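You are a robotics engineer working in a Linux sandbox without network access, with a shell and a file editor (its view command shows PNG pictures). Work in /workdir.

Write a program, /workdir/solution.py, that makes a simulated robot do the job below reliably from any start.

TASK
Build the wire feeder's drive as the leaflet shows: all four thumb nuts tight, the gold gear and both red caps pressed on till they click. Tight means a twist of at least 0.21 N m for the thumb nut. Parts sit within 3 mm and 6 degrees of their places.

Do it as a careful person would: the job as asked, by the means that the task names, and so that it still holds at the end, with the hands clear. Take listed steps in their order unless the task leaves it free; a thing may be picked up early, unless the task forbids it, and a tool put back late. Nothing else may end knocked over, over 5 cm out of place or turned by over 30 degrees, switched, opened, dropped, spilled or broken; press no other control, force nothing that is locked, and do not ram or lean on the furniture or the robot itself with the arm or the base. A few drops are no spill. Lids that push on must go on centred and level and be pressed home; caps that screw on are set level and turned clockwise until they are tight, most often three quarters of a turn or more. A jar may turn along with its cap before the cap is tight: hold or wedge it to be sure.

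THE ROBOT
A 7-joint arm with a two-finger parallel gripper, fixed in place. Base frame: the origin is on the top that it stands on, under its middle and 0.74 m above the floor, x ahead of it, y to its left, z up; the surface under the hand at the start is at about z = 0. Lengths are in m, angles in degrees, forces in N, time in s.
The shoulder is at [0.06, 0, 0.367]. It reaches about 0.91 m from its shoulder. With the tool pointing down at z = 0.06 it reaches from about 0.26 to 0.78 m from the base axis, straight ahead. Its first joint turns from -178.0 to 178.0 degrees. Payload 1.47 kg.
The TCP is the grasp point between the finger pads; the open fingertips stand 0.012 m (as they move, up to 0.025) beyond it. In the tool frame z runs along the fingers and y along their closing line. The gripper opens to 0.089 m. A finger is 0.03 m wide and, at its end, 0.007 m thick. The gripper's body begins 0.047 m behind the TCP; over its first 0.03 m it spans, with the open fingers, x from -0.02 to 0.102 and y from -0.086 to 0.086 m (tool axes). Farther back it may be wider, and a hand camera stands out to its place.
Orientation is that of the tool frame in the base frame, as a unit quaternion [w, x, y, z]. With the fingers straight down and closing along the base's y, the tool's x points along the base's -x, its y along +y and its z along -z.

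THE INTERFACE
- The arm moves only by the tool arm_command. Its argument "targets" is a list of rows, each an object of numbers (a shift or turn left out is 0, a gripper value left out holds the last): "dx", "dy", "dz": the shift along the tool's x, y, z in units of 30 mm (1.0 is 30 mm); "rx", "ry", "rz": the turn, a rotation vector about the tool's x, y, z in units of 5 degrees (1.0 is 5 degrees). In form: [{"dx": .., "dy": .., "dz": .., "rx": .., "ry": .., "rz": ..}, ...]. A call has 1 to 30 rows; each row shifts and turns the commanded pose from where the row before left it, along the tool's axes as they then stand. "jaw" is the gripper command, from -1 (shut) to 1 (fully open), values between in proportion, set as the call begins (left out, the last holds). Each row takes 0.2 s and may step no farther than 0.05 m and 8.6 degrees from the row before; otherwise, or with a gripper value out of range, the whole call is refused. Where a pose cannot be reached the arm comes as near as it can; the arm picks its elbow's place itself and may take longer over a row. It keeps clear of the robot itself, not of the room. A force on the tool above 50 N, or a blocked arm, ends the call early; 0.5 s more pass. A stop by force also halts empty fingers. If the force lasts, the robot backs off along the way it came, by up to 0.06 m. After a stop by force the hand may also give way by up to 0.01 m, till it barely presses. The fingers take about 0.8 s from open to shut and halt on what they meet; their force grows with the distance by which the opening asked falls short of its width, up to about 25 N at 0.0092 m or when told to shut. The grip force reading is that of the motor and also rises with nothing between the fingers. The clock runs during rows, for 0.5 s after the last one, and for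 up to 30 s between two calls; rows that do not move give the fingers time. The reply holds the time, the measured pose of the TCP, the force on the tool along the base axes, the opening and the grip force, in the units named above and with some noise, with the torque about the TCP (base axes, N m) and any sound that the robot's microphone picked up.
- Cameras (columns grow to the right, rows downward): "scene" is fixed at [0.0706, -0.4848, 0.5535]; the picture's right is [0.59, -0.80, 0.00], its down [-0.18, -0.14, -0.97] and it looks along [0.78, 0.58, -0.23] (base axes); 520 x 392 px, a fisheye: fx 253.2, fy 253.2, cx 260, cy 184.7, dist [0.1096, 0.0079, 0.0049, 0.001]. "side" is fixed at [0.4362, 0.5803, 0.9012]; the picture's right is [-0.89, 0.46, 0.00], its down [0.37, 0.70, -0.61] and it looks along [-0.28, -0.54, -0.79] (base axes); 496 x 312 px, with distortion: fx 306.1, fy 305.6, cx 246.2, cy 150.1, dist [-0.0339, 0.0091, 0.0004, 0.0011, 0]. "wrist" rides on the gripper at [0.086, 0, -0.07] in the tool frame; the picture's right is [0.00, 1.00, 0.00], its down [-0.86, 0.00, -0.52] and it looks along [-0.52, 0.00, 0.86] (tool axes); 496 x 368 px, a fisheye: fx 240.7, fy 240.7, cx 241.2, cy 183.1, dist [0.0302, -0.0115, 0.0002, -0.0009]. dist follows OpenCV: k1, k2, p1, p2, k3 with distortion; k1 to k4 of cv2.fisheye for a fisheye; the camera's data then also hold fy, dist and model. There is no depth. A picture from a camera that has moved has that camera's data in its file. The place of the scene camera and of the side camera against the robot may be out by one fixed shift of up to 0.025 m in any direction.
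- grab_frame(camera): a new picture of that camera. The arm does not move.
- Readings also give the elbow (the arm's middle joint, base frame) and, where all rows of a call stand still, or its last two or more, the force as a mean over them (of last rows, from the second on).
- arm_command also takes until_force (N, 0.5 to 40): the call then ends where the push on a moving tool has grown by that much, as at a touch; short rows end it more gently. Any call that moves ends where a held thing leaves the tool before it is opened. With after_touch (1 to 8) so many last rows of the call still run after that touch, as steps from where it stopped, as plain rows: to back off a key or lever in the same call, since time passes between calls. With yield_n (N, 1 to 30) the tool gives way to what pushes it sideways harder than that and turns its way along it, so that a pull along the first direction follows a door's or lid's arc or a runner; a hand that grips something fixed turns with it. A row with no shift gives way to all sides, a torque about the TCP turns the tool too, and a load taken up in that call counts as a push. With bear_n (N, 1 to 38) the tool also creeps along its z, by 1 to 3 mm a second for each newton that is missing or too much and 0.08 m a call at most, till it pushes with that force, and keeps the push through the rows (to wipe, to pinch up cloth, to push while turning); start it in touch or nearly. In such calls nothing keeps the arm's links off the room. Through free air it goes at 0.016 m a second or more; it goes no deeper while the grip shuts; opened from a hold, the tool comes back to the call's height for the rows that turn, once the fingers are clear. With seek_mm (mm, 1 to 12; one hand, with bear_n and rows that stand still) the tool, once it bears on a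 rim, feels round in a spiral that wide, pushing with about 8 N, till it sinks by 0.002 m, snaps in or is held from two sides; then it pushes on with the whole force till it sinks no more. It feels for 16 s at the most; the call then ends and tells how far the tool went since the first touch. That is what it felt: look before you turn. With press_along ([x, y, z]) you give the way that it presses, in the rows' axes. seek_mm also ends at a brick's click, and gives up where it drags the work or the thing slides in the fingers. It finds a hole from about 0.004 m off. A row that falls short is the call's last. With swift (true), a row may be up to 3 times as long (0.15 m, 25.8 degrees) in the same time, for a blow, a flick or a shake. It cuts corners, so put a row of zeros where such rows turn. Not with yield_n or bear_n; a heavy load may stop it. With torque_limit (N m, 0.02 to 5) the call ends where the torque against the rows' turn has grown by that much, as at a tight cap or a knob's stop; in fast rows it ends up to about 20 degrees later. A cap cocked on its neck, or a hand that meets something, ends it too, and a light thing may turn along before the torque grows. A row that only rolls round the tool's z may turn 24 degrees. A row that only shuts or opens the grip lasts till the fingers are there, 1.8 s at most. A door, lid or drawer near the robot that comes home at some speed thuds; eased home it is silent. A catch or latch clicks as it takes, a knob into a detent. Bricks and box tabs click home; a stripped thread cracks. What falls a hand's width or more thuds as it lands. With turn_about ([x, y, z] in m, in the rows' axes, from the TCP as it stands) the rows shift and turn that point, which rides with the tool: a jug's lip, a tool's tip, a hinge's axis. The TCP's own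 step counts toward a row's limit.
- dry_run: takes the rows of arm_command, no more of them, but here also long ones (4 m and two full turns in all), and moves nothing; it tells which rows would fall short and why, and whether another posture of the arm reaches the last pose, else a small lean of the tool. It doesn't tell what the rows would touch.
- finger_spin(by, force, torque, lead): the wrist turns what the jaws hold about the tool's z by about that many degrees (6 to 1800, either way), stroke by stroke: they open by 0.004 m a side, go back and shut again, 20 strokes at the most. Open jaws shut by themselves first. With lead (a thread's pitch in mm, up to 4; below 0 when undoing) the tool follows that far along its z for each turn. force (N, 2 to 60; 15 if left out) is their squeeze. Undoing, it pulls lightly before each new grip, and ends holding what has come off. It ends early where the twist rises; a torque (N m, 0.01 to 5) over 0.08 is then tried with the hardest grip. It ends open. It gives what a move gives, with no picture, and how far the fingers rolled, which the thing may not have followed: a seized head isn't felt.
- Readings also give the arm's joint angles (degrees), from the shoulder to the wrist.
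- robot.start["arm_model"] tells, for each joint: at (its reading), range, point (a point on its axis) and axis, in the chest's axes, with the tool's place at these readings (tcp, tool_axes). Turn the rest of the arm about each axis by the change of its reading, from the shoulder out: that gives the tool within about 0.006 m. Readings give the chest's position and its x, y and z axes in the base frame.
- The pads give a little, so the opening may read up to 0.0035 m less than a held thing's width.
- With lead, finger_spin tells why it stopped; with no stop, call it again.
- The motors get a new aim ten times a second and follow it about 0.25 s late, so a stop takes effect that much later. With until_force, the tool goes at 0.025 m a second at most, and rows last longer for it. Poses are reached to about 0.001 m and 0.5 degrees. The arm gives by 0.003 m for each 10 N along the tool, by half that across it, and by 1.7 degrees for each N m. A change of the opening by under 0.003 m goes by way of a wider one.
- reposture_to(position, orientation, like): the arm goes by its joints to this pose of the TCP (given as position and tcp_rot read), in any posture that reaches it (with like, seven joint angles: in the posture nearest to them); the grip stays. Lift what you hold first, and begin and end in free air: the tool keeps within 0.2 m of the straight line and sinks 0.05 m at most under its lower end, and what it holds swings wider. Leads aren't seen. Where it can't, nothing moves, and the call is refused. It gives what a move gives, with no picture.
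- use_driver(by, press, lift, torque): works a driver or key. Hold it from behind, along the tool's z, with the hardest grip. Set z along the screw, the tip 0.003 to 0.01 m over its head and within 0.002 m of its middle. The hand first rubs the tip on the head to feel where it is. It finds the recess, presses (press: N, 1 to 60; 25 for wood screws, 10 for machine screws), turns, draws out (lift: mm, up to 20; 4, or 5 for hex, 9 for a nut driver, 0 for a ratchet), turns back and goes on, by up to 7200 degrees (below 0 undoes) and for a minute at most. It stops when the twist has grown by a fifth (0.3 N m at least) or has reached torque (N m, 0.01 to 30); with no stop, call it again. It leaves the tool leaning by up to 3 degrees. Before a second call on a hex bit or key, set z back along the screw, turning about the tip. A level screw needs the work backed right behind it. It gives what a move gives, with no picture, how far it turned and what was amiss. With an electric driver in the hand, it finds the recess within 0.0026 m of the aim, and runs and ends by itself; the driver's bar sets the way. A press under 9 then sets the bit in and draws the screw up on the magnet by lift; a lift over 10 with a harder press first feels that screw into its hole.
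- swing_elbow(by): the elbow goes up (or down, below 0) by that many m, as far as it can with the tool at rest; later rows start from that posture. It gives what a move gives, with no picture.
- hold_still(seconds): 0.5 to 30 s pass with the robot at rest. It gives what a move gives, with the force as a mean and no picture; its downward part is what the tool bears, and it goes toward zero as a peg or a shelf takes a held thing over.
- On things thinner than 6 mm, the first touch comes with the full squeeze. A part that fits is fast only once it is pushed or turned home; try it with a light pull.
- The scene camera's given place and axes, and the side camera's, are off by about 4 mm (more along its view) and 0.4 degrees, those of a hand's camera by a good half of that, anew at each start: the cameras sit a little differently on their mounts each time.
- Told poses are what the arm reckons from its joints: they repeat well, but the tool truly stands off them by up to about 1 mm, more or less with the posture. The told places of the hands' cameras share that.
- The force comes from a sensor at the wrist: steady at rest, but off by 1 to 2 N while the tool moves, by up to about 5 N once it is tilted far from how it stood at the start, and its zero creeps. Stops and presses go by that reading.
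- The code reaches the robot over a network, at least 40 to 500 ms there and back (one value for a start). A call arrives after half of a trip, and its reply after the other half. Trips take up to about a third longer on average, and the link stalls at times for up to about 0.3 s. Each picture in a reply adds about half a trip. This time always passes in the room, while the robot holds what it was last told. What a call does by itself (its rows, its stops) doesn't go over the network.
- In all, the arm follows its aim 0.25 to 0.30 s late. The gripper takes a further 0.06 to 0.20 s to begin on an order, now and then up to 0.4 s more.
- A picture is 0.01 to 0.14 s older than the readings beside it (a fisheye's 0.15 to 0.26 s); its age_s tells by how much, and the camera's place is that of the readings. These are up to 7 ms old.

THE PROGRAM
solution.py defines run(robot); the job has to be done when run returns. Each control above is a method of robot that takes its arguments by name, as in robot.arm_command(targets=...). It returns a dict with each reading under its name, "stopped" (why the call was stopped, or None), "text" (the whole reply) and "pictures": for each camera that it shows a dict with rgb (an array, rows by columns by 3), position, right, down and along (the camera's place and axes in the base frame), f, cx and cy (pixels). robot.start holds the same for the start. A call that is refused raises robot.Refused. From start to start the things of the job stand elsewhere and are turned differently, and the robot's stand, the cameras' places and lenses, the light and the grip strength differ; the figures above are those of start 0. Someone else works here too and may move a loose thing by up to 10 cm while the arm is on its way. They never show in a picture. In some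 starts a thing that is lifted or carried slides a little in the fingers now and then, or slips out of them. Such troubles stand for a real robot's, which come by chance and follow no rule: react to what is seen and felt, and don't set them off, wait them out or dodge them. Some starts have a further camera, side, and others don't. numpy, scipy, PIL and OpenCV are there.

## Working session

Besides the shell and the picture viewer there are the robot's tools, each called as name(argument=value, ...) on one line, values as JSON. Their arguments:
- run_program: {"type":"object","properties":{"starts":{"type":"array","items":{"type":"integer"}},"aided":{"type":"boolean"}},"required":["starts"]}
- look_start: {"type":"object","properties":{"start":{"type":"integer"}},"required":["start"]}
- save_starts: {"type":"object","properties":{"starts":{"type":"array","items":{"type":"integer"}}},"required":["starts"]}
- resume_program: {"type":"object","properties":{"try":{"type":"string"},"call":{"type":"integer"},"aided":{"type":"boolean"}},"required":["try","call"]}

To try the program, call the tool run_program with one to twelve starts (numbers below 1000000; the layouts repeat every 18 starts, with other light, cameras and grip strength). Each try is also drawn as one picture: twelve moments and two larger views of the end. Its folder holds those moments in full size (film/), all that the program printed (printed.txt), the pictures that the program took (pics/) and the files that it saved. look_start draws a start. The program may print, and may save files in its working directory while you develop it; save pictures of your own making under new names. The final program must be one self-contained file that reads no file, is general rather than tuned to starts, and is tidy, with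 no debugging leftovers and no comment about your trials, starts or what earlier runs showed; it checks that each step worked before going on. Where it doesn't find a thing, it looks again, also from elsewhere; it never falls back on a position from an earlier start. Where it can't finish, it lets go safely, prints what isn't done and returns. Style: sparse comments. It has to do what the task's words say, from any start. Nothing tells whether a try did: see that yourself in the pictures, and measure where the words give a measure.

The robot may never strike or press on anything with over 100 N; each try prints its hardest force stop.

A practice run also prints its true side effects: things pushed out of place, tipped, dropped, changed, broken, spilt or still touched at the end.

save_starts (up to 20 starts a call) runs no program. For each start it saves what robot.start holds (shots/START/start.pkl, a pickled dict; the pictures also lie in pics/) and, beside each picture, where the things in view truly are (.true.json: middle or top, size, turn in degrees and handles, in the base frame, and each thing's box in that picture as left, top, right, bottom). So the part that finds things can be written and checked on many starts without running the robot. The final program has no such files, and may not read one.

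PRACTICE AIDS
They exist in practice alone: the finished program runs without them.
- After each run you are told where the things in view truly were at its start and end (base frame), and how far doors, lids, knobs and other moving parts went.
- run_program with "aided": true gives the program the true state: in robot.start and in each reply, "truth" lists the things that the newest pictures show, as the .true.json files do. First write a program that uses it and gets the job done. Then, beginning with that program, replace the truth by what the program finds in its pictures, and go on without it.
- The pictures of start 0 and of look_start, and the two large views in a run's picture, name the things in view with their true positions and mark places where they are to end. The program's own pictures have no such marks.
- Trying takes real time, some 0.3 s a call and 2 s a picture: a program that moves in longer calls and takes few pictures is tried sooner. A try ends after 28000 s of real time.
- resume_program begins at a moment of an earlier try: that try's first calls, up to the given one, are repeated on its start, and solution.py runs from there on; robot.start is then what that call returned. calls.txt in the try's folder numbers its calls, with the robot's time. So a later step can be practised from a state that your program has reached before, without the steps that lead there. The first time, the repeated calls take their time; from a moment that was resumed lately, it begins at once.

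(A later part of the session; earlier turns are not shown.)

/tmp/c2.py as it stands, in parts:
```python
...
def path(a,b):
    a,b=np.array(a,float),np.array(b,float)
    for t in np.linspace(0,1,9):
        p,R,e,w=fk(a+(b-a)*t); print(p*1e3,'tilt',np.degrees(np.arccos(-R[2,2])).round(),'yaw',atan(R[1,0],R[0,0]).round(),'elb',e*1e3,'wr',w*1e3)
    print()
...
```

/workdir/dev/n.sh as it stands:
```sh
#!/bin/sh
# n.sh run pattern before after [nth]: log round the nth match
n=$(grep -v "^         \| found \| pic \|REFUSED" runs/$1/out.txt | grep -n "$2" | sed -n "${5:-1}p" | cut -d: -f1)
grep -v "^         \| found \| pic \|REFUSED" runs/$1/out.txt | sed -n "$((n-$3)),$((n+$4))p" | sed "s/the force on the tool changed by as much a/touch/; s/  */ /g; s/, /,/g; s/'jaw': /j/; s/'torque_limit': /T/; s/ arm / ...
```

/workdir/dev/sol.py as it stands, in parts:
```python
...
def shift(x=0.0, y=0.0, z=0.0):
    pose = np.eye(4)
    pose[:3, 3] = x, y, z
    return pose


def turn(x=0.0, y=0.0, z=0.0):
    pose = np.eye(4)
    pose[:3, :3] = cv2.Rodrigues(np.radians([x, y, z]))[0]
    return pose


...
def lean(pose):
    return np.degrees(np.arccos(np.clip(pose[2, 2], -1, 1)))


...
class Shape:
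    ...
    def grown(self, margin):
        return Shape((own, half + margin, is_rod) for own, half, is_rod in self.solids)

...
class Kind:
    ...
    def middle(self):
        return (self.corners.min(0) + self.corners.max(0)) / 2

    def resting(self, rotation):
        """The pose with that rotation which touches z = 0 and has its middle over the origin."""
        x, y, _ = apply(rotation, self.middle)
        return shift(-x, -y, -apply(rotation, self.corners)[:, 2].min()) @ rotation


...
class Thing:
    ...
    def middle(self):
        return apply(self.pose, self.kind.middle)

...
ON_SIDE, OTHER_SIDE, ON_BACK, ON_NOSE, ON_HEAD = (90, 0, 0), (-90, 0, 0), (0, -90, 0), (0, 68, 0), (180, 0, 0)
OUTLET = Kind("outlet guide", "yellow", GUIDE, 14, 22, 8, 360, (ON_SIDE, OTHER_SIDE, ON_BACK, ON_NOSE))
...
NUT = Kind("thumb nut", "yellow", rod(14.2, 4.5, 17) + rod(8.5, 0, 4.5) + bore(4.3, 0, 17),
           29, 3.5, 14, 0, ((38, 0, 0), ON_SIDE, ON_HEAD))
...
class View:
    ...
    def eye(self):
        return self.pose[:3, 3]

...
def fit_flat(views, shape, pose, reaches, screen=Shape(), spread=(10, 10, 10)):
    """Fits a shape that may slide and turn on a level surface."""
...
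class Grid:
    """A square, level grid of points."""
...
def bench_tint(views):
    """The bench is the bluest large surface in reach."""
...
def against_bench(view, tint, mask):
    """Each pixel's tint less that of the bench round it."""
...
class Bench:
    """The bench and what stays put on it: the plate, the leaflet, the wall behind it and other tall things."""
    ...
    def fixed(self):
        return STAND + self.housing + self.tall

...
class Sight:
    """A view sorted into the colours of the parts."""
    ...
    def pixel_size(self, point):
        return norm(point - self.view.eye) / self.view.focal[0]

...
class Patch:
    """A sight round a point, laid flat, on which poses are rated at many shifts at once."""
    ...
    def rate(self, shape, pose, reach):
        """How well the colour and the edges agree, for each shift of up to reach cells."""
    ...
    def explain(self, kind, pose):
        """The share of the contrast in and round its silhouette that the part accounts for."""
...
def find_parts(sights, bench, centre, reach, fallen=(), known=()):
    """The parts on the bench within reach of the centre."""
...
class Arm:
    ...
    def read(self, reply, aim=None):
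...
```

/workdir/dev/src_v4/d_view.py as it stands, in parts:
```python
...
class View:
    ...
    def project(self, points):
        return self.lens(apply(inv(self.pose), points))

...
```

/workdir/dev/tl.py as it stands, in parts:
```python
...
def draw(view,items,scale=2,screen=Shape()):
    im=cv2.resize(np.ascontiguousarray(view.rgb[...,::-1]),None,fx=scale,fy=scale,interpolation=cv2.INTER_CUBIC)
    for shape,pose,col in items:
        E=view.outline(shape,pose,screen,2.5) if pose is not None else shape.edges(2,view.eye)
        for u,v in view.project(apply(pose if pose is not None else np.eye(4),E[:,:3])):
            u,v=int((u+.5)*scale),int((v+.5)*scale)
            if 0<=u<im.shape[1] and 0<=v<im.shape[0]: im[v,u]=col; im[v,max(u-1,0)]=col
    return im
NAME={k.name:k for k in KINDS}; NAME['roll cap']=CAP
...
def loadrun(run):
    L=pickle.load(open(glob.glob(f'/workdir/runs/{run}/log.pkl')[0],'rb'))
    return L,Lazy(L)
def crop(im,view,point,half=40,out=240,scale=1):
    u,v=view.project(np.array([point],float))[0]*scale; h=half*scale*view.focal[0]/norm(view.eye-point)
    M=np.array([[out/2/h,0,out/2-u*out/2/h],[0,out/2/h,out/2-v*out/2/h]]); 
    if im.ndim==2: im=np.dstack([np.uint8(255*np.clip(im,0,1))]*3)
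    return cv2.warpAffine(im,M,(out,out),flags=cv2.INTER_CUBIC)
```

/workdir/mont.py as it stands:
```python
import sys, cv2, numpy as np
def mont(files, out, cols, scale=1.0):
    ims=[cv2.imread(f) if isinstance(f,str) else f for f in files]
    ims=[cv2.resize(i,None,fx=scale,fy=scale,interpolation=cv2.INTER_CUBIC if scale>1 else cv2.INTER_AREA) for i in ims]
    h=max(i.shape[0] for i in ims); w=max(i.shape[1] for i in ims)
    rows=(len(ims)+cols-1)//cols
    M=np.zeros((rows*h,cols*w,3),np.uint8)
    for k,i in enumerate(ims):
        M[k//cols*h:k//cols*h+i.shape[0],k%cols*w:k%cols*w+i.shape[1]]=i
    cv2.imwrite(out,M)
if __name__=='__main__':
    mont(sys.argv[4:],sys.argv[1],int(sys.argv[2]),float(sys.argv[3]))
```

View /tmp/a.png

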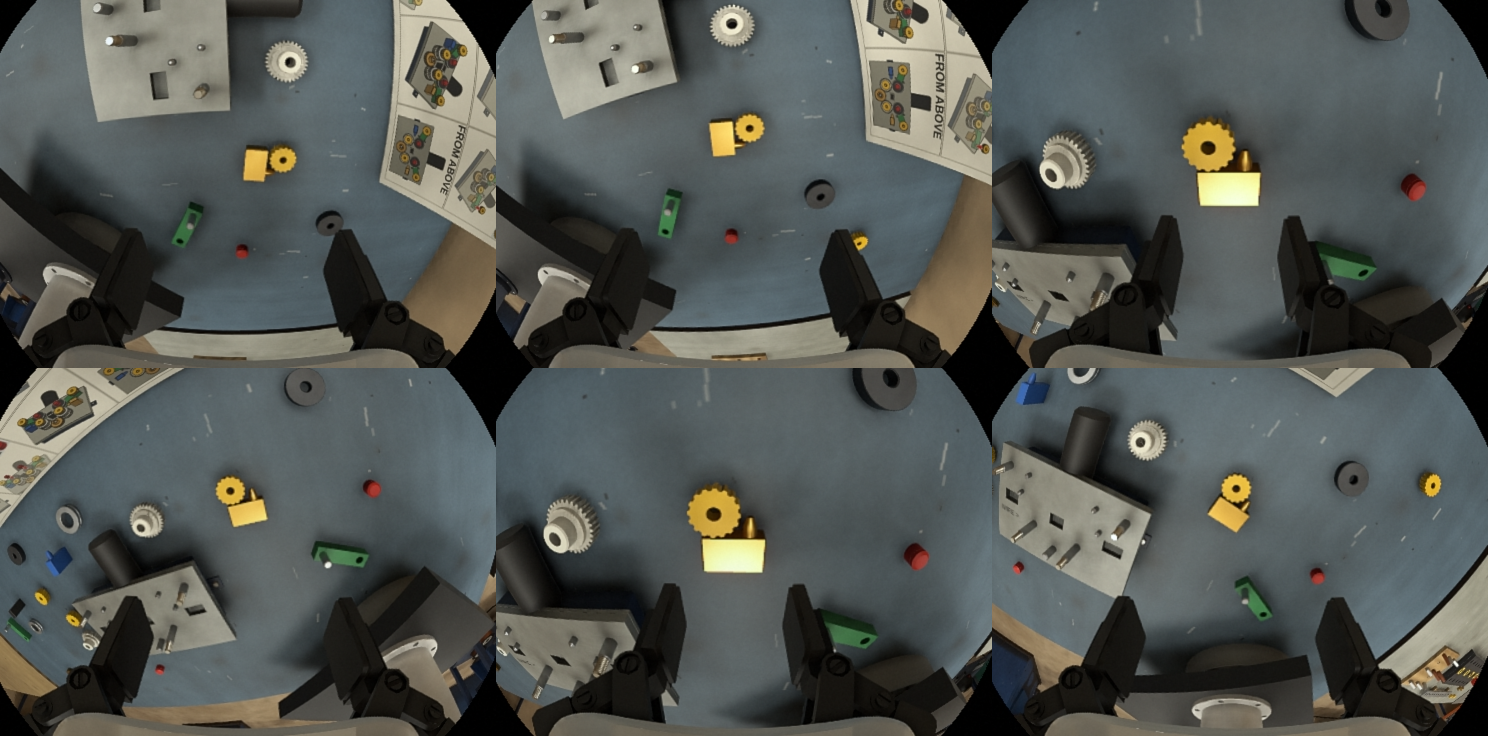

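```bash
cd /workdir; cat src/d_view.py | sed -n 1,161p; cat > /tmp/a.py <<'E'
exec(open('/workdir/dev/tl.py').read())
L,V=loadrun('037_start186')
B=Bench(V[:9]); B.plate=L['plate']
ims=[]
P=np.array([344,-79,7.])
for i in (16,17):
    v=V[i]; s=Sight(v,B.tint,B.fixed.grown(2))
    u=v.project(np.array([P+(0,0,7)]))[0].astype(int); print(v.rgb[u[1],u[0]], against_bench(v,B.tint,s.mask)[u[1],u[0]])
    F=find_parts([s],B,P,100,{OUTLET})
    print([(f.kind.name,f.middle.round(),round(f.score,2),round(lean(f.pose))) for f in F])
    ims+=[crop(draw(v,[(f.kind.shape,f.pose,(0,0,255)) for f in F],3),v,P,50,360,3),crop(s.layers['yellow'],v,P,50,360),crop(s.layers['white'],v,P,50,360)]
mont(ims,'/tmp/a.png',3)
E
OPENBLAS_NUM_THREADS=1 python3 /tmp/a.py
```

```text
# ---------------------------------------------------------------- pictures

def blur(image, sigma):
    return cv2.GaussianBlur(image.astype(np.float32), (0, 0), sigma)


def disc(size):
    return cv2.getStructuringElement(cv2.MORPH_ELLIPSE, (2 * int(round(size)) + 1,) * 2)


def sample(image, pixels):
    pixels = np.asarray(pixels, np.float32)
    if pixels.ndim == 2:
        return cv2.remap(image, pixels[None], None, cv2.INTER_LINEAR)[0]
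    return cv2.remap(image, pixels, None, cv2.INTER_LINEAR)


class View:
    """A picture of the wrist camera; mount corrects the camera's told pose."""

    def __init__(self, picture, tool, gap, mount):
        self.rgb = np.asarray(picture["rgb"])
        self.focal = np.array([picture["f"], picture.get("fy", picture["f"])])
        self.centre = np.array([picture["cx"], picture["cy"]])
        self.distortion = np.r_[np.asarray(picture["dist"])[3::-1], 1]
        left, _, right = np.linalg.svd(np.array([picture["right"], picture["down"], picture["along"]]).T)
        self.told = shift(*1000 * np.asarray(picture["position"]))
        self.told[:3, :3] = left @ right
        self.tool, self.mount = tool, mount
        self.hand = gripper(gap).at(tool)
        self.smooth = blur(self.rgb, 0.7)
        self.log = np.log(self.smooth + 10)
        red, green, blue = np.moveaxis(self.log, 2, 0)
        self.tint = np.dstack([red - blue, green - (red + blue) / 2, (red + green + blue) / 3])
        self.pixels = np.dstack(np.meshgrid(np.arange(self.rgb.shape[1]), np.arange(self.rgb.shape[0])))
        self.lit = (norm((self.pixels - self.centre) / self.focal) < 0.98).astype(np.float32)

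    @property
    def pose(self):
        return self.told @ self.mount

    @property
    def eye(self):
        return self.pose[:3, 3]

    def lens(self, points):
        off_axis = np.hypot(points[..., 0], points[..., 1]) + 1e-9
        angle = np.arctan2(off_axis, points[..., 2])
        bent = angle * np.polyval(self.distortion, np.minimum(angle, 1.5) ** 2)
        return points[..., :2] * (bent / off_axis)[..., None] * self.focal + self.centre

    def project(self, points):
        return self.lens(apply(inv(self.pose), points))

    def rays(self, pixels):
        flat = (pixels - self.centre) / self.focal
        angle = bent = norm(flat)[..., None] + 1e-9
        for _ in range(4):
            angle = bent / np.polyval(self.distortion, angle ** 2)
        return np.concatenate([flat * np.sin(angle) / bent, np.cos(angle)], -1) @ self.pose[:3, :3].T

    def unblocked(self, shape):
        """A mask of the pixels that see past the hand and the shape."""
        coarse = self.pixels[::3, ::3] + 1
        far = self.eye + 3000 * self.rays(coarse).reshape(-1, 3)
        hidden = (self.hand + shape).hides(self.eye, far).reshape(coarse.shape[:2])
        hidden = np.kron(hidden, np.ones((3, 3), np.uint8))[:self.lit.shape[0], :self.lit.shape[1]]
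        return self.lit * (cv2.dilate(hidden, disc(1)) == 0)

    def outline(self, shape, pose, screen, spacing=4.0):
        """The shape's edges, in its own frame, that this picture shows past the screen."""
        eye = apply(inv(pose), self.eye)
        step = 2 ** round(np.log2(spacing * norm(eye) / self.focal[0]))
        edges = shape.edges(step, eye)
        edges = edges[~shape.core.hides(eye, edges[:, :3])]
        points = apply(pose, edges[:, :3])
        return edges[(sample(self.lit, self.project(points)) > 0.99) & ~(self.hand + screen).hides(self.eye, points)]

    def trace(self, edges, to_camera, reach):
        """Looks across each edge for the picture's own: its pixel, normal and a weight."""
        pixels = self.lens(apply(to_camera, edges[:, :3]))
        along = self.lens(apply(to_camera, edges[:, :3] + 0.1 * edges[:, 3:])) - pixels
        along /= norm(along)[:, None] + 1e-9
        normals = along[:, ::-1] * [-1, 1]
        offsets = np.arange(-reach - 1, reach + 1.1, 0.5)
        line = pixels[:, None] + normals[:, None] * offsets[:, None]
        profile = sum(sample(self.smooth, line + k * along[:, None]) for k in (-1, 0, 1)) / 3
        slope = norm(profile[:, 2:] - profile[:, :-2]) / (profile.mean((1, 2))[:, None] + 25)
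        before, here, after = slope[:, :-2], slope[:, 1:-1], slope[:, 2:]
        peaks = here * (here >= before) * (here >= after)
        best = np.arange(len(peaks)), (peaks * np.exp(-(offsets[2:-2] / reach) ** 2)).argmax(1)
        fine = 0.25 * (before - after)[best] / np.minimum((before - 2 * here + after)[best], -1e-6)
        found = pixels + normals * (offsets[2:-2][best[1]] + np.clip(fine, -0.25, 0.25))[:, None]
        return found, normals, ramp(peaks[best], 0.025, 0.09)


def fit(views, shape, model, spread, reaches, screen=Shape()):
    """Fits a shape's edges. model(x, view) is its pose in the view's camera; x is near zero, within spread.

    Returns x and the share of the edges that the pictures confirm.
    """
    spread = np.asarray(spread, float)
    x, support = np.zeros(len(spread)), 0.0
    for reach in reaches:
        traces = []
        for view in views:
            edges = view.outline(shape, view.pose @ model(x, view), screen)
            if len(edges):
                traces.append((view, edges[:, :3], *view.trace(edges, model(x, view), reach)))
        if sum(len(t[1]) for t in traces) < 10:
            return x, 0.0

        def misfit(values):
            return np.concatenate([((view.lens(apply(model(values, view), points)) - found) * normals).sum(1)
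                                   for view, points, found, normals, _ in traces])

        strength, error = np.concatenate([t[4] for t in traces]), misfit(x)
        slopes = np.array([misfit(x + 0.01 * unit) - error for unit in np.eye(len(x))]).T / 0.01
        for scale in (reach, reach / 2, reach / 4, reach / 4):
            weighted = slopes.T * strength / (1 + (error / scale) ** 2)
            change = -np.linalg.solve(weighted @ slopes + np.diag(spread ** -2), weighted @ error + x / spread ** 2)
            x, error = x + change, error + slopes @ change
        support = np.mean(strength * ramp(np.abs(error), 1.5, 0.5))
    return x, support


def fit_flat(views, shape, pose, reaches, screen=Shape(), spread=(10, 10, 10)):
    """Fits a shape that may slide and turn on a level surface."""
    def slid(x):
        return shift(*pose[:2, 3] + x[:2]) @ turn(z=x[2]) @ shift(*-pose[:2, 3]) @ pose

    x, support = fit(views, shape, lambda x, view: inv(view.pose) @ slid(x), spread, reaches, screen)
    return slid(x), support


class Grid:
    """A square, level grid of points."""

    def __init__(self, centre, half, cell):
        self.cell, self.count = cell, int(half / cell)
        self.corner = np.asarray(centre[:2]) - self.count * cell
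        steps = np.arange(2 * self.count + 1) * cell
        x, y = np.meshgrid(self.corner[0] + steps, self.corner[1] + steps)
        self.height = centre[2]
        self.points = np.dstack([x, y, np.full(x.shape, self.height)])

    def cells(self, points, eye):
        """Where the points appear on the grid from the eye, as column and row."""
        flat = eye[:2] + (points[:, :2] - eye[:2]) * (eye[2] - self.height) / (eye[2] - points[:, 2:])
        return (flat - self.corner) / self.cell

    def blend(self, views, layers, masks):
        """The mean of the views' layers on the grid, favouring steep views, and its weight."""
        total = weights = 0
        for view, layer, mask in zip(views, layers, masks):
            pixels = view.project(self.points)
            weight = (sample(mask, pixels) > 0.99) * ((view.eye[2] - self.height) / norm(self.points - view.eye)) ** 6
            total, weights = total + (sample(layer, pixels).T * weight.T).T, weights + weight
        return (total.T / (weights.T + 1e-6)).T.astype(np.float32), weights
[246 253 176] [0.38 0.16 0.85]
[('thumb nut', array([368., -92.,   8.]), np.float64(0.62), 0), ('roll gear', array([443., -19.,  14.]), np.float64(0.7), 0)]
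[238 197  93] [0.97 0.23 0.51]
[('outlet guide', array([344., -80.,   7.]), np.float64(0.5), 90), ('thumb nut', array([368., -92.,   8.]), np.float64(0.6), 0), ('roll gear', array([443., -19.,  14.]), np.float64(0.67), 0)]
```

View /tmp/a.png

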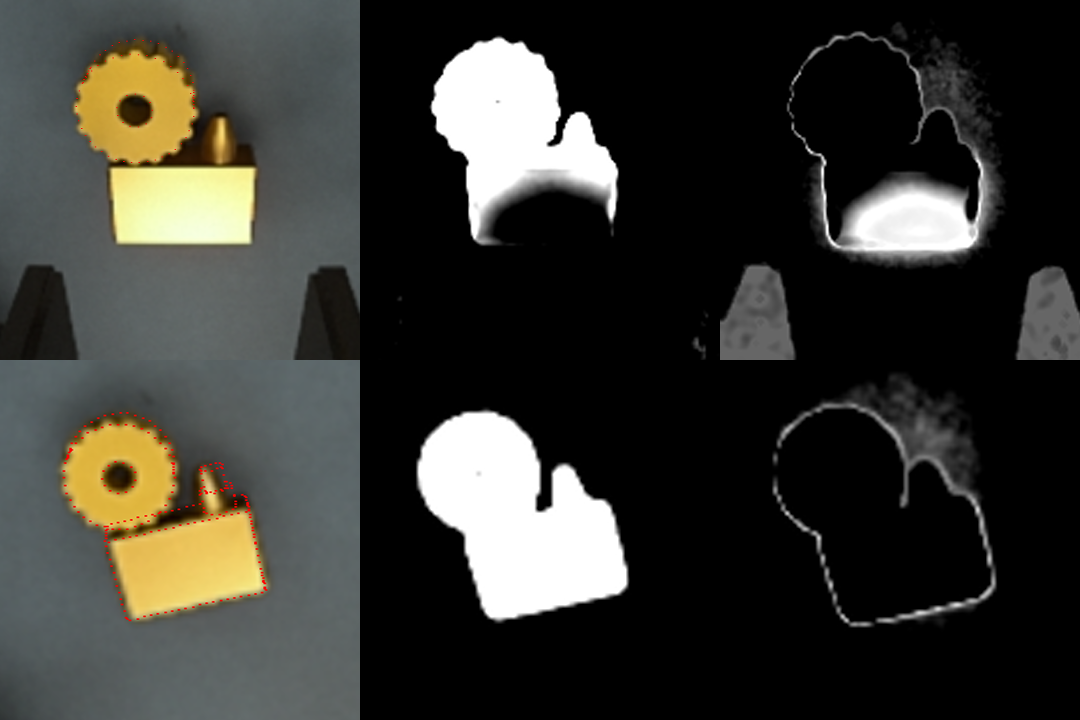

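```bash
cd /workdir; sed -n 1,40p src/e_scene.py; cat > /tmp/a.py <<'E'
exec(open('/workdir/dev/tl.py').read())
L,V=loadrun('037_start187')
print(len(V))
ims=[]
for i in (78,79,80,81,82,83):
    v=V[i]; ims.append(np.ascontiguousarray(v.rgb[...,::-1]))
    print(i,v.eye.round(),[ (t['name'],np.round(np.array(t['centre'])*1000), t.get('tilt')) for t in v.truth if 'nut' in t['name']])
mont(ims,'/tmp/a.png',3)
E
OPENBLAS_NUM_THREADS=1 python3 /tmp/a.py; sh dev/n.sh 037_start187 "view 78" 2 40
```

```text
# ---------------------------------------------------------------- the bench

def bench_tint(views):
    """The bench is the bluest large surface in reach."""
    tints = np.vstack([view.tint[view.unblocked(STAND) > 0][::20] for view in views])
    tint = np.median(tints[tints[:, 0] < np.percentile(tints[:, 0], 20)], 0)
    for _ in range(5):
        tint = tints[(np.abs(tints - tint) < [0.08, 0.03, 0.6]).all(1)].mean(0)
    return tint


def against_bench(view, tint, mask):
    """Each pixel's tint less that of the bench round it."""
    small, usable = view.tint[::4, ::4], mask[::4, ::4]
    ground = tint
    for tolerance in ([0.09, 0.03, 0.7], [0.06, 0.02, 0.4], [0.05, 0.02, 0.3]):
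        weight = usable * (np.abs(small - ground) < tolerance).all(2)
        ground = (blur(small * weight[..., None], 7) + 0.002 * tint) / (blur(weight, 7) + 0.002)[..., None]
    return view.tint - cv2.resize(ground.astype(np.float32), view.tint.shape[1::-1])


def unlike_bench(difference):
    warm, green, light = np.moveaxis(difference, 2, 0)
    return np.maximum.reduce([ramp(warm - 1.5 * np.minimum(green, 0), 0.05, 0.14), ramp(np.abs(green), 0.04, 0.1),
                              ramp(-warm, 0.15, 0.3), ramp(light, 0.2, 0.4)])


def best_match(grid, layer, patches):
    """The pose on the grid at which weighted rectangles (x0, x1, y0, y1, weight) gather the most of the layer."""
    around = Grid((0, 0, 0), 1.3 * np.abs(np.array(patches)[:, :4]).max(), grid.cell).points
    best = -np.inf, None
    for yaw in range(0, 360, 4):
        x, y, _ = np.moveaxis(apply(turn(z=-yaw), around), 2, 0)
        areas = [((x > x0) & (x < x1) & (y > y0) & (y < y1), weight) for x0, x1, y0, y1, weight in patches]
        kernel = sum(area * weight / area.sum() for area, weight in areas)
        _, score, _, (column, row) = cv2.minMaxLoc(cv2.filter2D(layer, -1, kernel, borderType=cv2.BORDER_CONSTANT))
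        if score > best[0]:
            best = score, shift(*grid.points[row, column]) @ turn(z=yaw)
118
78 [393. -89. 263.] [('thumb nut', array([231., 475.,   9.]), 0), ('thumb nut', array([238., 149.,  83.]), 0)]
79 [ 269. -142.  152.] [('thumb nut', array([231., 475.,   9.]), 0), ('thumb nut', array([238., 149.,  83.]), 0)]
80 [309. 124. 204.] [('thumb nut', array([231., 475.,   9.]), 0), ('thumb nut', array([238., 149.,  83.]), 0)]
81 [490. 200. 263.] [('thumb nut', array([231., 475.,   9.]), 0), ('thumb nut', array([238., 149.,  83.]), 0)]
82 [477. 190. 151.] [('thumb nut', array([231., 475.,   9.]), 0), ('thumb nut', array([238., 149.,  83.]), 0)]
83 [319.  96. 203.] [('thumb nut', array([231., 475.,   9.]), 0), ('thumb nut', array([238., 149.,  83.]), 0)]
 986.8 #522 1 rz0 {j-1.0} [ 240.5 -159.8 28.5] F [-0.6,0.0,0.6] Tz 0.01 gap 28.2/27.5 [-86,42,56,157,84,-34,-41] 
 988.5 #523 2 rz0 [ 240.2 -160.2 86.9] F [-0.2,-0.1,0.1] Tz 0.01 gap 28.2/28.0 [-99,35,72,154,110,-36,-64] 
 988.5 DROP thumb nut view 78
 989.7 #524 3 rz-13 {j-0.17} [ 307.1 -119.3 141.5] F [-0.1,-0.3,0.4] Tz 0.0 gap 37.1/0.1 [-92,40,84,145,120,-48,-75] 
 991.6 #525 3 rz0 {j-1.0} [ 307. -119.4 141.3] F [-0.2,-0.2,0.4] Tz 0.0 gap 0.0/22.3 [-92,40,84,145,120,-48,-75] 
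 992.4 #526 1 rz0 [ 307. -119.4 141.3] F [-0.3,-0.1,0.1] Tz 0.01 gap 0.0/22.3 [-92,40,84,145,120,-48,-75] 
 992.4 TROUBLE the thumb nut slipped out of the fingers
 992.4 ===== step 11 thumb nut 0.4s [([25.0,194.0,102.0,5.0],-10.0)]
 996.3 #527 14 rz-91 {j1.0} [ 315.7 -124.4 189.7] F [-0.2,-0.3,0.3] Tz 0.0 gap 89.0/0.0 [-96,62,98,144,113,-72,-158] 
 997.4 grip 0.3s thumb nut [ 185.8 -127.2 8.5] yaw 0 lean 0 sc 0.72+0.04 ([-45.0,179.0,28.0,35.0,-0.0,-0.0],-7.0,'')
1001.9 #530 9 rz59 {j-0.21} [ 313.1 -211.8 255.1] F [-0.1,0.0,0.5] Tz -0.01 gap 35.5/0.0 [-108,53,99,127,125,-74,-127] 
1003.6 #531 rep 0 rz0 [ 428.7 -308.2 205.9] F [-0.5,-0.8,0.3] Tz 0.04 gap 35.5/0.1 [-81,21,62,137,86,-32,-97] 
1005.3 #532 rep 0 rz0 [ 430.4 -258.5 205.8] F [0.0,-0.9,0.4] Tz 0.05 gap 35.5/0.0 [-64,-1,34,151,41,3,-65] 
1006.9 #533 rep 0 rz0 [ 275.9 -181.5 205. ] F [-0.1,0.0,0.2] Tz 0.0 gap 35.5/0.0 [-40,-26,0,164,0,42,-36] 
1008.6 #534 rep 0 rz0 [ 377.4 -336.2 206.2] F [-0.6,-0.7,-0.2] Tz 0.05 gap 35.5/0.1 [-26,1,-26,150,-40,1,4] 
1010.2 #535 rep 0 rz0 [ 420. -331.7 207.8] F [-0.3,-1.1,0.3] Tz 0.07 gap 35.5/0.1 [2,26,-66,137,-80,-38,41] 
1011.9 #536 rep 0 rz0 [ 313. -212.7 254.9] F [-0.3,-0.6,0.1] Tz 0.0 gap 35.5/0.1 [26,61,-102,129,-120,-81,82] 
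1014.1 #537 7 rz5 [ 185.2 -127.1 78.2] F [0.1,-0.1,0.3] Tz 0.01 gap 35.5/0.1 [22,46,-82,171,-91,-45,45] 
1015.2 grip 0.1s thumb nut [ 185.6 -128.5 8.5] yaw 0 lean 0 sc 0.79+0.07 ([-46.0,180.0,28.0,46.0,-0.0,-0.0],-6.8,'')
1017.2 #540 2 rz-10 {j-0.21} [ 185.8 -128.8 78.5] F [-0.1,-0.1,0.3] Tz 0.0 gap 35.5/0.1 [21,45,-81,170,-92,-45,35] 
1019.9 #541 6 rz0 {'until_force': 5} [ 185.8 -128.2 28.2] F [-0.1,-0.2,0.3] Tz 0.0 gap 35.5/0.0 [7,51,-60,171,-68,-47,19] 
1021.1 #542 1 rz0 {j-1.0} [ 185.8 -128.3 28.2] F [-0.3,-0.1,0.4] Tz 0.01 gap 27.5/27.7 [7,51,-60,171,-68,-47,19] 
1023.8 #543 10 rz-30 [236.5 81.3 130.5] F [-0.3,-0.3,0.0] Tz 0.01 gap 27.5/27.5 [102,56,-97,166,-106,-58,89] 
1024.9 load [1.4 0.1]
1024.9 goal [235.8 80.2 102.2] plate shift [0.15,0.09,-0.1]
1029.1 #546 14 rz-150 {j-1.0} [237.4 80.9 130.5] F [-0.3,-0.2,0.0] Tz 0.01 gap 27.5/27.9 [106,21,-97,160,-135,-31,-31] 
1030.8 #547 4 rz-0 {'until_force': 5} [238.3 80.6 115.5] F [-0.2,-0.5,0.1] Tz 0.01 gap 27.5/27.7 [97,20,-88,160,-133,-27,-34] row 3: touch 
1030.8 touch at 13.3
1036.7 #548 3 rz0 {'bear_n': 10,'seek_mm': 3} [235.6 81.1 100.8] F [0.7,-0.3,0.5] Tz 0.0 gap 27.5/28.2 [89,18,-80,161,-129,-23,-39] row 3: it sank and bears again,or is held f
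1036.7 seated [-2.4 0.3 -1.4]
1038.5 #549 3 rz0 {'until_force': 15} [235.4 81.2 129. ] F [-0.3,-0.3,0.1] Tz 0.0 gap 27.5/28.0 [108,20,-98,160,-136,-30,-30] 
1038.5 TROUBLE the thumb nut didn't go home
1043.8 #550 23 rz147 [399.2 219.1 77.5] F [-0.3,-0.3,0.1] Tz 0.0 gap 27.5/27.8 [83,73,-74,116,-99,-68,117] 
1046.9 #551 6 rz-0 {'until_force': 4} [398.9 219.8 26.5] F [-0.1,-0.5,0.8] Tz 0.0 gap 27.5/28.2 [80,77,-68,115,-94,-65,116] row 6: touch 
1048.5 #552 1 rz0 {j-0.21} [398.8 219.9 26.5] F [-0.2,-0.3,0.2] Tz 0.01 gap 34.9/0.2 [80,77,-68,115,-94,-65,116] 
1051.0 #553 8 rz0 [399.1 218.9 77.1] F [-0.3,-0.3,0.5] Tz -0.01 gap 34.9/0.0 [83,73,-74,116,-99,-68,117] 
1051.0 ===== step 11 thumb nut 0.1s [([25.0,194.0,102.0,-15.0],-10.0)]
1053.1 #554 6 rz-2 {j1.0} [313. 211.6 255.1] F [-0.2,-0.3,0.2] Tz 0.01 gap 89.0/0.1 [107,58,-101,128,-122,-78,124] 
1054.8 #555 rep 0 rz0 [439.7 302. 205.9] F [0.7,-0.3,1.4] Tz 0.06 gap 89.0/0.0 [81,23,-63,137,-82,-35,97] 
1056.5 #556 rep 0 rz0 [438.4 255.6 205.7] F [0.7,-0.6,1.1] Tz 0.06 gap 89.0/0.0 [61,0,-32,151,-40,2,71] 
1058.1 #557 rep 0 rz0 [276.2 180.8 205.2] F [-0.1,0.0,0.2] Tz 0.0 gap 89.0/0.0 [39,-26,1,164,1,42,44] 
1059.8 #558 5 rz12 [408.5 225. 190.1] F [-0.2,-0.2,0.4] Tz 0.01 gap 89.0/0.0 [34,3,-1,139,0,39,50] 
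1060.9 grip 0.0s thumb nut [397.5 218.5 8.5] yaw 0 lean 0 sc 0.83+0.07 ([33.0,402.0,28.0,-53.0,-0.0,0.0],-9.9,'')
```

View /tmp/a.png

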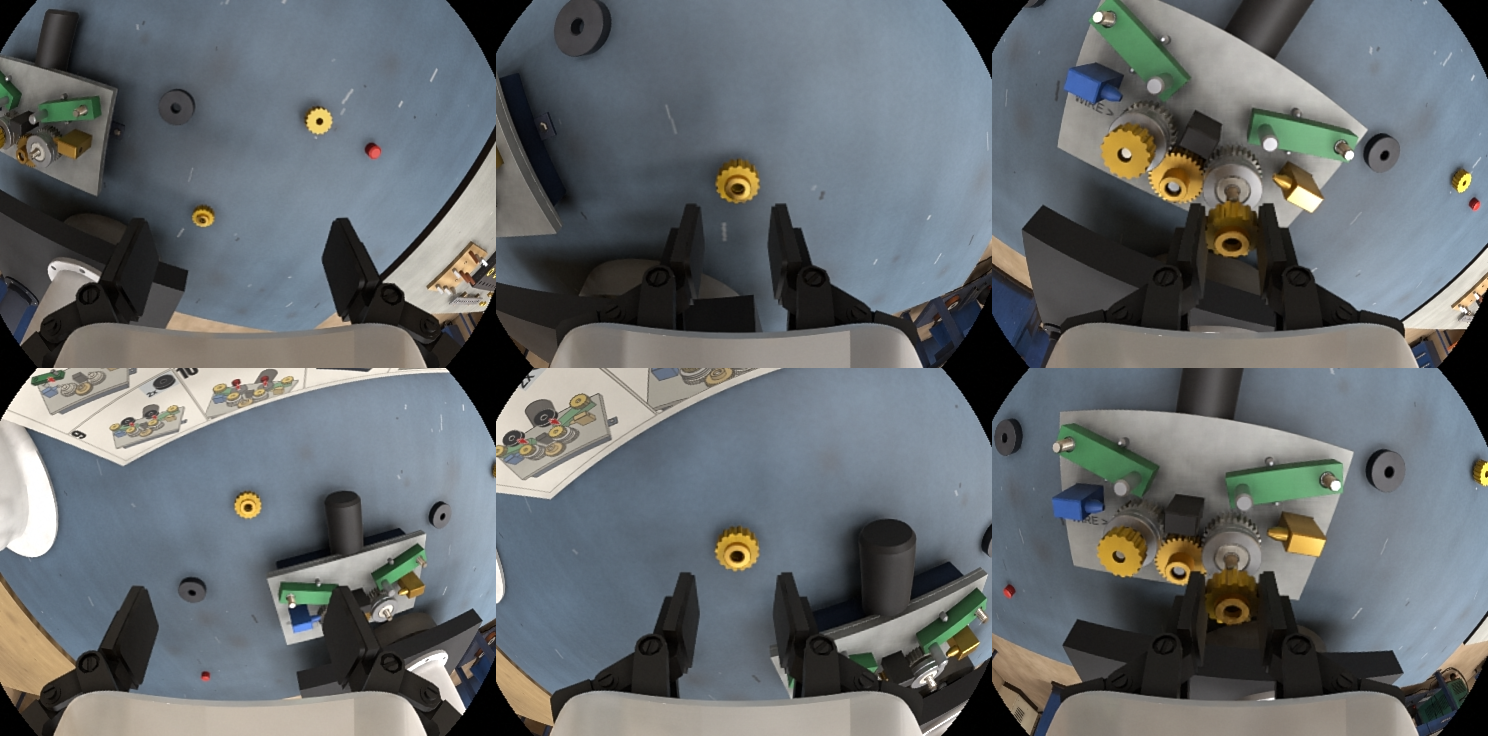

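```bash
cd /workdir; sed -n '/^class Shape/,$p' src/a_geometry.py; cat dev/reg.py; cat dev/mkreg.py
```

```text
class Shape:
    """A union of boxes and rods, each a (pose, half sizes, is rod) triple."""

    def __init__(self, solids=()):
        self.solids = list(solids)
        self.rims = {}

    def __add__(self, other):
        return Shape(self.solids + other.solids)

    def at(self, pose):
        return Shape((pose @ own, half, is_rod) for own, half, is_rod in self.solids)

    def grown(self, margin):
        return Shape((own, half + margin, is_rod) for own, half, is_rod in self.solids)

    def near(self, point, radius):
        return Shape(s for s, d in zip(self.solids, self.distances([point])[:, 0]) if d < radius)

    @cached_property
    def core(self):
        return self.grown(-0.2)

    @cached_property
    def arrays(self):
        return (np.array([s[0] for s in self.solids]).reshape(-1, 4, 4),
                np.array([s[1] for s in self.solids]).reshape(-1, 1, 3),
                np.array([s[2] for s in self.solids], bool).reshape(-1, 1))

    @cached_property
    def corners(self):
        angles = np.radians(np.arange(0, 360, 15))
        ring = np.array([(np.cos(a), np.sin(a), z) for a in angles for z in (-1, 1)])
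        cube = np.array(list(product((-1, 1), repeat=3)))
        return [apply(own, (ring if is_rod else cube) * half) for own, half, is_rod in self.solids]

    def local(self, points):
        poses = self.arrays[0]
        return (np.asarray(points, float)[None] - poses[:, None, :3, 3]) @ poses[:, :3, :3]

    def distances(self, points):
        _, half, is_rod = self.arrays
        local = self.local(points)
        over = np.abs(local) - half
        x = np.where(is_rod, np.hypot(local[..., 0], local[..., 1]) - half[..., 0], over[..., 0])
        y, z = np.where(is_rod, -1e3, over[..., 1]), over[..., 2]
        outside = np.sqrt(np.maximum(x, 0) ** 2 + np.maximum(y, 0) ** 2 + np.maximum(z, 0) ** 2)
        return outside + np.minimum(np.maximum(np.maximum(x, y), z), 0)

    def distance(self, points):
        return self.distances(points).min(0, initial=1e3)

    def depths(self, eye, points):
        """For each solid, the share of the way from the eye to each point at which it is met, or 9."""
        _, half, is_rod = self.arrays
        start = self.local([eye])
        way = self.local(points) - start + 1e-9
        a, b = (-half - start) / way, (half - start) / way
        enter, leave = np.minimum(a, b).max(2), np.maximum(a, b).min(2)
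        square = (way[..., :2] ** 2).sum(2)
        middle = -(way[..., :2] * start[..., :2]).sum(2) / square
        chord = np.sqrt(np.maximum(middle ** 2 - ((start[..., :2] ** 2).sum(2) - half[..., 0] ** 2) / square, 0))
        enter = np.where(is_rod, np.maximum(enter, middle - chord), enter)
        leave = np.where(is_rod, np.minimum(leave, middle + chord), leave)
        return np.where((enter <= leave) & (leave > 0) & ((chord > 0) | ~is_rod), enter, 9)

    @cached_property
    def is_bore(self):
        return self.arrays[1][:, 0, 2] <= 0

    def hides(self, eye, points):
        return (self.depths(eye, points)[~self.is_bore] < 1).any(0)

    def paint(self, eye, points):
        """Layers from which its looks can be mixed: the silhouette, the bore, the normals, the last solid."""
        depths = self.depths(eye, points)
        bores, solids = depths[self.is_bore], depths[~self.is_bore]
        depth = solids.min(0)
        spots = eye + (points - eye) * depth[:, None]
        normals = [(self.distance(spots + d) - self.distance(spots - d)) / 0.2 for d in 0.1 * np.eye(3)]
        whole = (depth < 9) & ((bores < 9).sum(0) < 2)
        body = whole & (bores > depth + 1e-4).all(0)
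        return np.array([whole, whole & ~body, *body * np.vstack([normals, solids[-1] == depth])], np.float32)

    def edges(self, step, eye=None):
        """Rows of point and tangent along all rims and, seen from eye, along the rods' flanks."""
        if step not in self.rims:
            rows = [np.zeros((0, 6))]
            for (own, half, is_rod), corners in zip(self.solids, self.corners):
                if is_rod:
                    a = np.linspace(0, 2 * np.pi, max(12, int(2 * np.pi * half[0] / step)), endpoint=False)
                    for z in {-half[2], half[2]}:
                        ring = apply(own, np.c_[half[0] * np.cos(a), half[0] * np.sin(a), z + 0 * a])
                        rows.append(np.hstack([ring, np.c_[-np.sin(a), np.cos(a)] @ own[:3, :2].T]))
                else:
                    rows += [segment(corners[i], corners[i + k], step)
                             for i in range(8) for k in (1, 2, 4) if not i & k]
            self.rims[step] = np.vstack(rows)
        rows = [self.rims[step]]
        for own, half, is_rod in self.solids:
            if is_rod and eye is not None and half[2] > step / 2:
                x, y, _ = (eye - own[:3, 3]) @ own[:3, :3]
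                for a in np.arctan2(y, x) + np.arccos(half[0] / max(np.hypot(x, y), half[0])) * np.array([1, -1]):
                    rows.append(segment(*apply(own, half * [(np.cos(a), np.sin(a), z) for z in (-1, 1)]), step))
        return np.vstack(rows)


def box(x0, x1, y0, y1, z0, z1):
    low, high = np.array([x0, y0, z0], float), np.array([x1, y1, z1], float)
    return Shape([(shift(*(low + high) / 2), np.abs(high - low) / 2, False)])


def rod(radius, z0, z1, x=0.0, y=0.0):
    return Shape([(shift(x, y, (z0 + z1) / 2), np.array([radius, radius, (z1 - z0) / 2]), True)])


def bore(radius, z0, z1):
    return rod(radius, z0, z0) + rod(radius, z1, z1)


def union(shapes):
    return sum(shapes, Shape())
exec(open('/workdir/dev/tl.py').read())
from multiprocessing import Pool
R=pickle.load(open('dev/reg.pkl','rb'))
def judge(tag,F,T,sights,centre,reach):
    msg=[]
    for t in T:
        c=1000*np.array(t['centre']); k=NAME[t['name']]
        if c[2]>35 or norm(c[:2]-centre[:2])>reach-25: continue
        if max(s.seen(Grid(c,25,5).points) for s in sights)<0.95: continue
        f=min(F,key=lambda f:norm(f.middle-c),default=None)
        if f is None or norm(f.middle-c)>20: msg.append(('MISS',tag,k.name,c.round()))
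        elif f.kind.name!=k.name: msg.append(('KIND',tag,k.name,f.kind.name,round(f.score,2)))
        elif norm(f.middle-c)>5 or (t.get('tilt',0)<5)!=(lean(f.pose)<5) and t.get('tilt',0)<175: msg.append(('POSE',tag,k.name,round(norm(f.middle-c)),round(f.score,2),round(f.lead,2)))
        else: msg.append(('ok',))
    for f in F:
        if min(norm(f.middle-1000*np.array(t['centre'])) for t in T)>20: msg.append(('EXTRA',tag,f.kind.name,f.middle.round(),round(f.score,2)))
    return msg
def one(j):
    run,B,m,sv,ls=R[j]; out=[]; t0=time.process_time()
    S=[Sight(View(l['pic'],l['tool'],l['gap'],m),B.tint,B.fixed.grown(2)) for l in sv]
    T={(t['name'],round(t['centre'][0],2),round(t['centre'][1],2)):t for l in sv for t in l['truth']}.values()
    t0=time.process_time(); F=find_parts(S,B,SHOULDER,900); ts=time.process_time()-t0
    out+=judge(run[-3:]+'/S',F,list(T),S,SHOULDER,900); tl=0
    for i,l in ls:
        v=View(l['pic'],l['tool'],l['gap'],m); s=Sight(v,B.tint,(B.fixed+union(k.shape.at(B.plate@p) for k,p in STEPS[:l['built']])).grown(2))
        c=v.tool[:3,3]; fallen={NAME[t['name']] for t in l['truth'] if t.get('tilt',0)>5}|{STEPS[min(17,l['built'])][0]}
        t0=time.process_time(); F=find_parts([s],B,c,190,fallen); tl+=time.process_time()-t0
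        if l['truth']: out+=judge(run[-3:]+'/%d'%i,F,l['truth'],[s],c,190)
    return out,ts,tl/len(ls)
with Pool(2) as P: O=P.map(one,range(len(R)),1)
M=[m for o in O for m in o[0]]
from collections import Counter
print(Counter((m[0],m[1][-1]=='S') if len(m)>1 else m[0] for m in M),'survey %.1f s look %.2f s'%(np.mean([o[1] for o in O]),np.mean([o[2] for o in O])))
open('/tmp/reg.txt','w').write('\n'.join(' '.join(map(str,m)) for m in sorted((m for m in M if m[0]!='ok'),key=lambda m:m[0]))+'\n')
exec(open('/workdir/dev/tl.py').read())
import os
R=[]
for run in sorted(glob.glob('runs/03[13]_*')):
    run=os.path.basename(run); L,V=loadrun(run); B=Bench(V[:9]); B.plate=L['plate']; B.grid.points=None; B.margins=B.margins.astype(np.float32)
    ls=[(i,l) for i,l in enumerate(L['views']) if i>=12 and not l['load']][:42][:-1]
    R.append((run,B,L['mount'],L['views'][:9],ls))
pickle.dump(R,open('dev/reg.pkl','wb'))
```

```bash
cd /workdir; cat > dev/n1.py <<'E'
exec(open('/workdir/dev/tl.py').read())
def both(s,P,kind=NUT):
    pixel=s.pixel_size(P); grid=Grid((*P[:2],14),85,np.clip(0.7*pixel,1.2,2)); reach=int(20/grid.cell); p=Patch(s,grid,kind.colour); out=[]
    for rest in ((0,0,0),ON_HEAD):
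        pose=shift(*P[:2])@kind.resting(turn(*rest))
        _,sc,_,cell=cv2.minMaxLoc(np.sum(p.rate(kind.shape,pose,reach),0))
        pose=shift(*(np.array(cell)-reach)*grid.cell)@pose
        pose,sup=fit_flat([s.view],kind.shape,pose,(3,2,2))
        c,e=np.ravel(p.rate(kind.shape,pose,0)); x=p.explain(kind,pose)
        out.append((pose,np.array([c,e,x,sup,.27*c+.2*e+.53*x])))
    return pixel,out
if __name__=='__main__':
    L,V=loadrun('037_start187'); B=Bench(V[:9]); B.plate=L['plate']; ims=[]
    for i,P in ((78,(186,-128)),(79,(186,-128)),(81,(398,219)),(82,(398,219))):
        v=V[i]; s=Sight(v,B.tint,B.fixed.grown(2)); P=np.array([*P,8.]); px,o=both(s,P)
        print(i,round(px,2),o[0][1],o[1][1])
        ims+=[crop(draw(v,[],4),v,P,25,300,4)]+[crop(draw(v,[(NUT.shape,pose,(0,0,255))],4),v,P,25,300,4) for pose,_ in o]
    mont(ims,'/tmp/a.png',3)
E
OPENBLAS_NUM_THREADS=1 python3 dev/n1.py
```

```text
78 1.37 [0.75 0.75 0.7  0.81 0.72] [0.64 0.72 0.71 0.88 0.69]
79 0.69 [0.91 0.81 0.72 0.64 0.79] [0.86 0.81 0.73 0.83 0.78]
81 1.13 [0.81 0.81 0.83 0.82 0.82] [0.77 0.71 0.85 0.87 0.8 ]
82 0.69 [0.91 0.81 0.71 0.58 0.78] [0.87 0.8  0.76 0.83 0.8 ]
```

View /tmp/a.png

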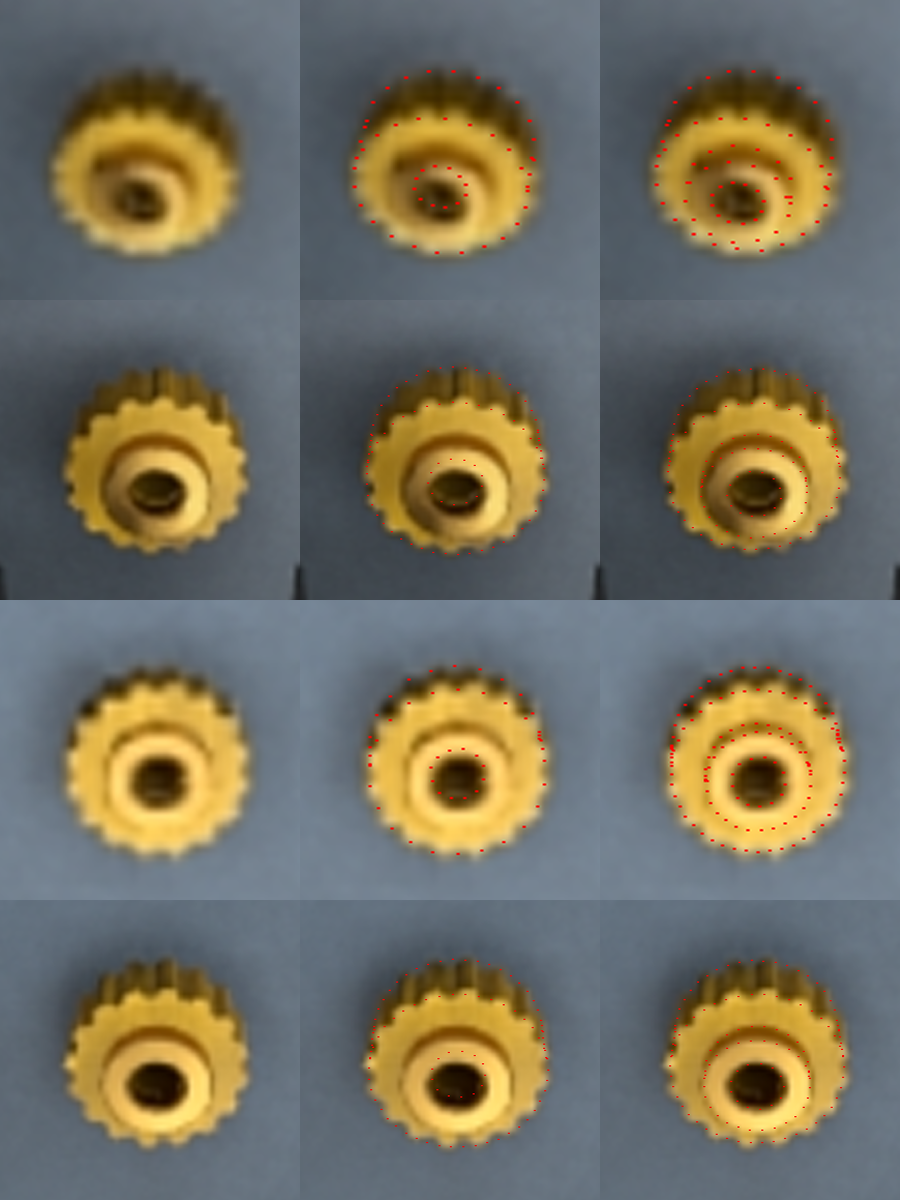

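```bash
cd /workdir; du -sh runs; cat > dev/n2.py <<'E'
exec(open('/workdir/dev/tl.py').read())
import os
from collections import Counter
out=[];C=Counter()
for run in sorted(glob.glob('runs/0[123]*')):
    run=os.path.basename(run)
    try: L,V=loadrun(run); L['views'][0]['tool']; L['plate']
    except Exception as e: continue
    B=None
    for i,l in enumerate(L['views']):
        ts=[t for t in (l['truth'] or []) if t.get('tilt',0)>170 and t['name'] in NAME and ON_HEAD in NAME[t['name']].tipped and t['centre'][2]<0.02]
        if ts and not l.get('load'):
            if B is None:
                try: tint=bench_tint(V[:9]); B=1
                except Exception: break
            for t in ts:
                if C[run,t['name']]<8: out.append((run,i,l,L['mount'],tint,t)); C[run,t['name']]+=1
print(C); pickle.dump(out,open('dev/head.pkl','wb'))
E
time OPENBLAS_NUM_THREADS=1 python3 dev/n2.py
```

```text
6.7G	runs
Counter({('025_start72', 'thumb nut'): 8, ('029_start13', 'thumb nut'): 8, ('033_start147', 'thumb nut'): 8, ('017_start31', 'roll gear'): 6, ('017_start20', 'thumb nut'): 2, ('023_start2', 'roll gear'): 2, ('023_start6', 'drive gear'): 2})
real	0m15.722s
user	0m5.596s
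sys	0m3.828s
```

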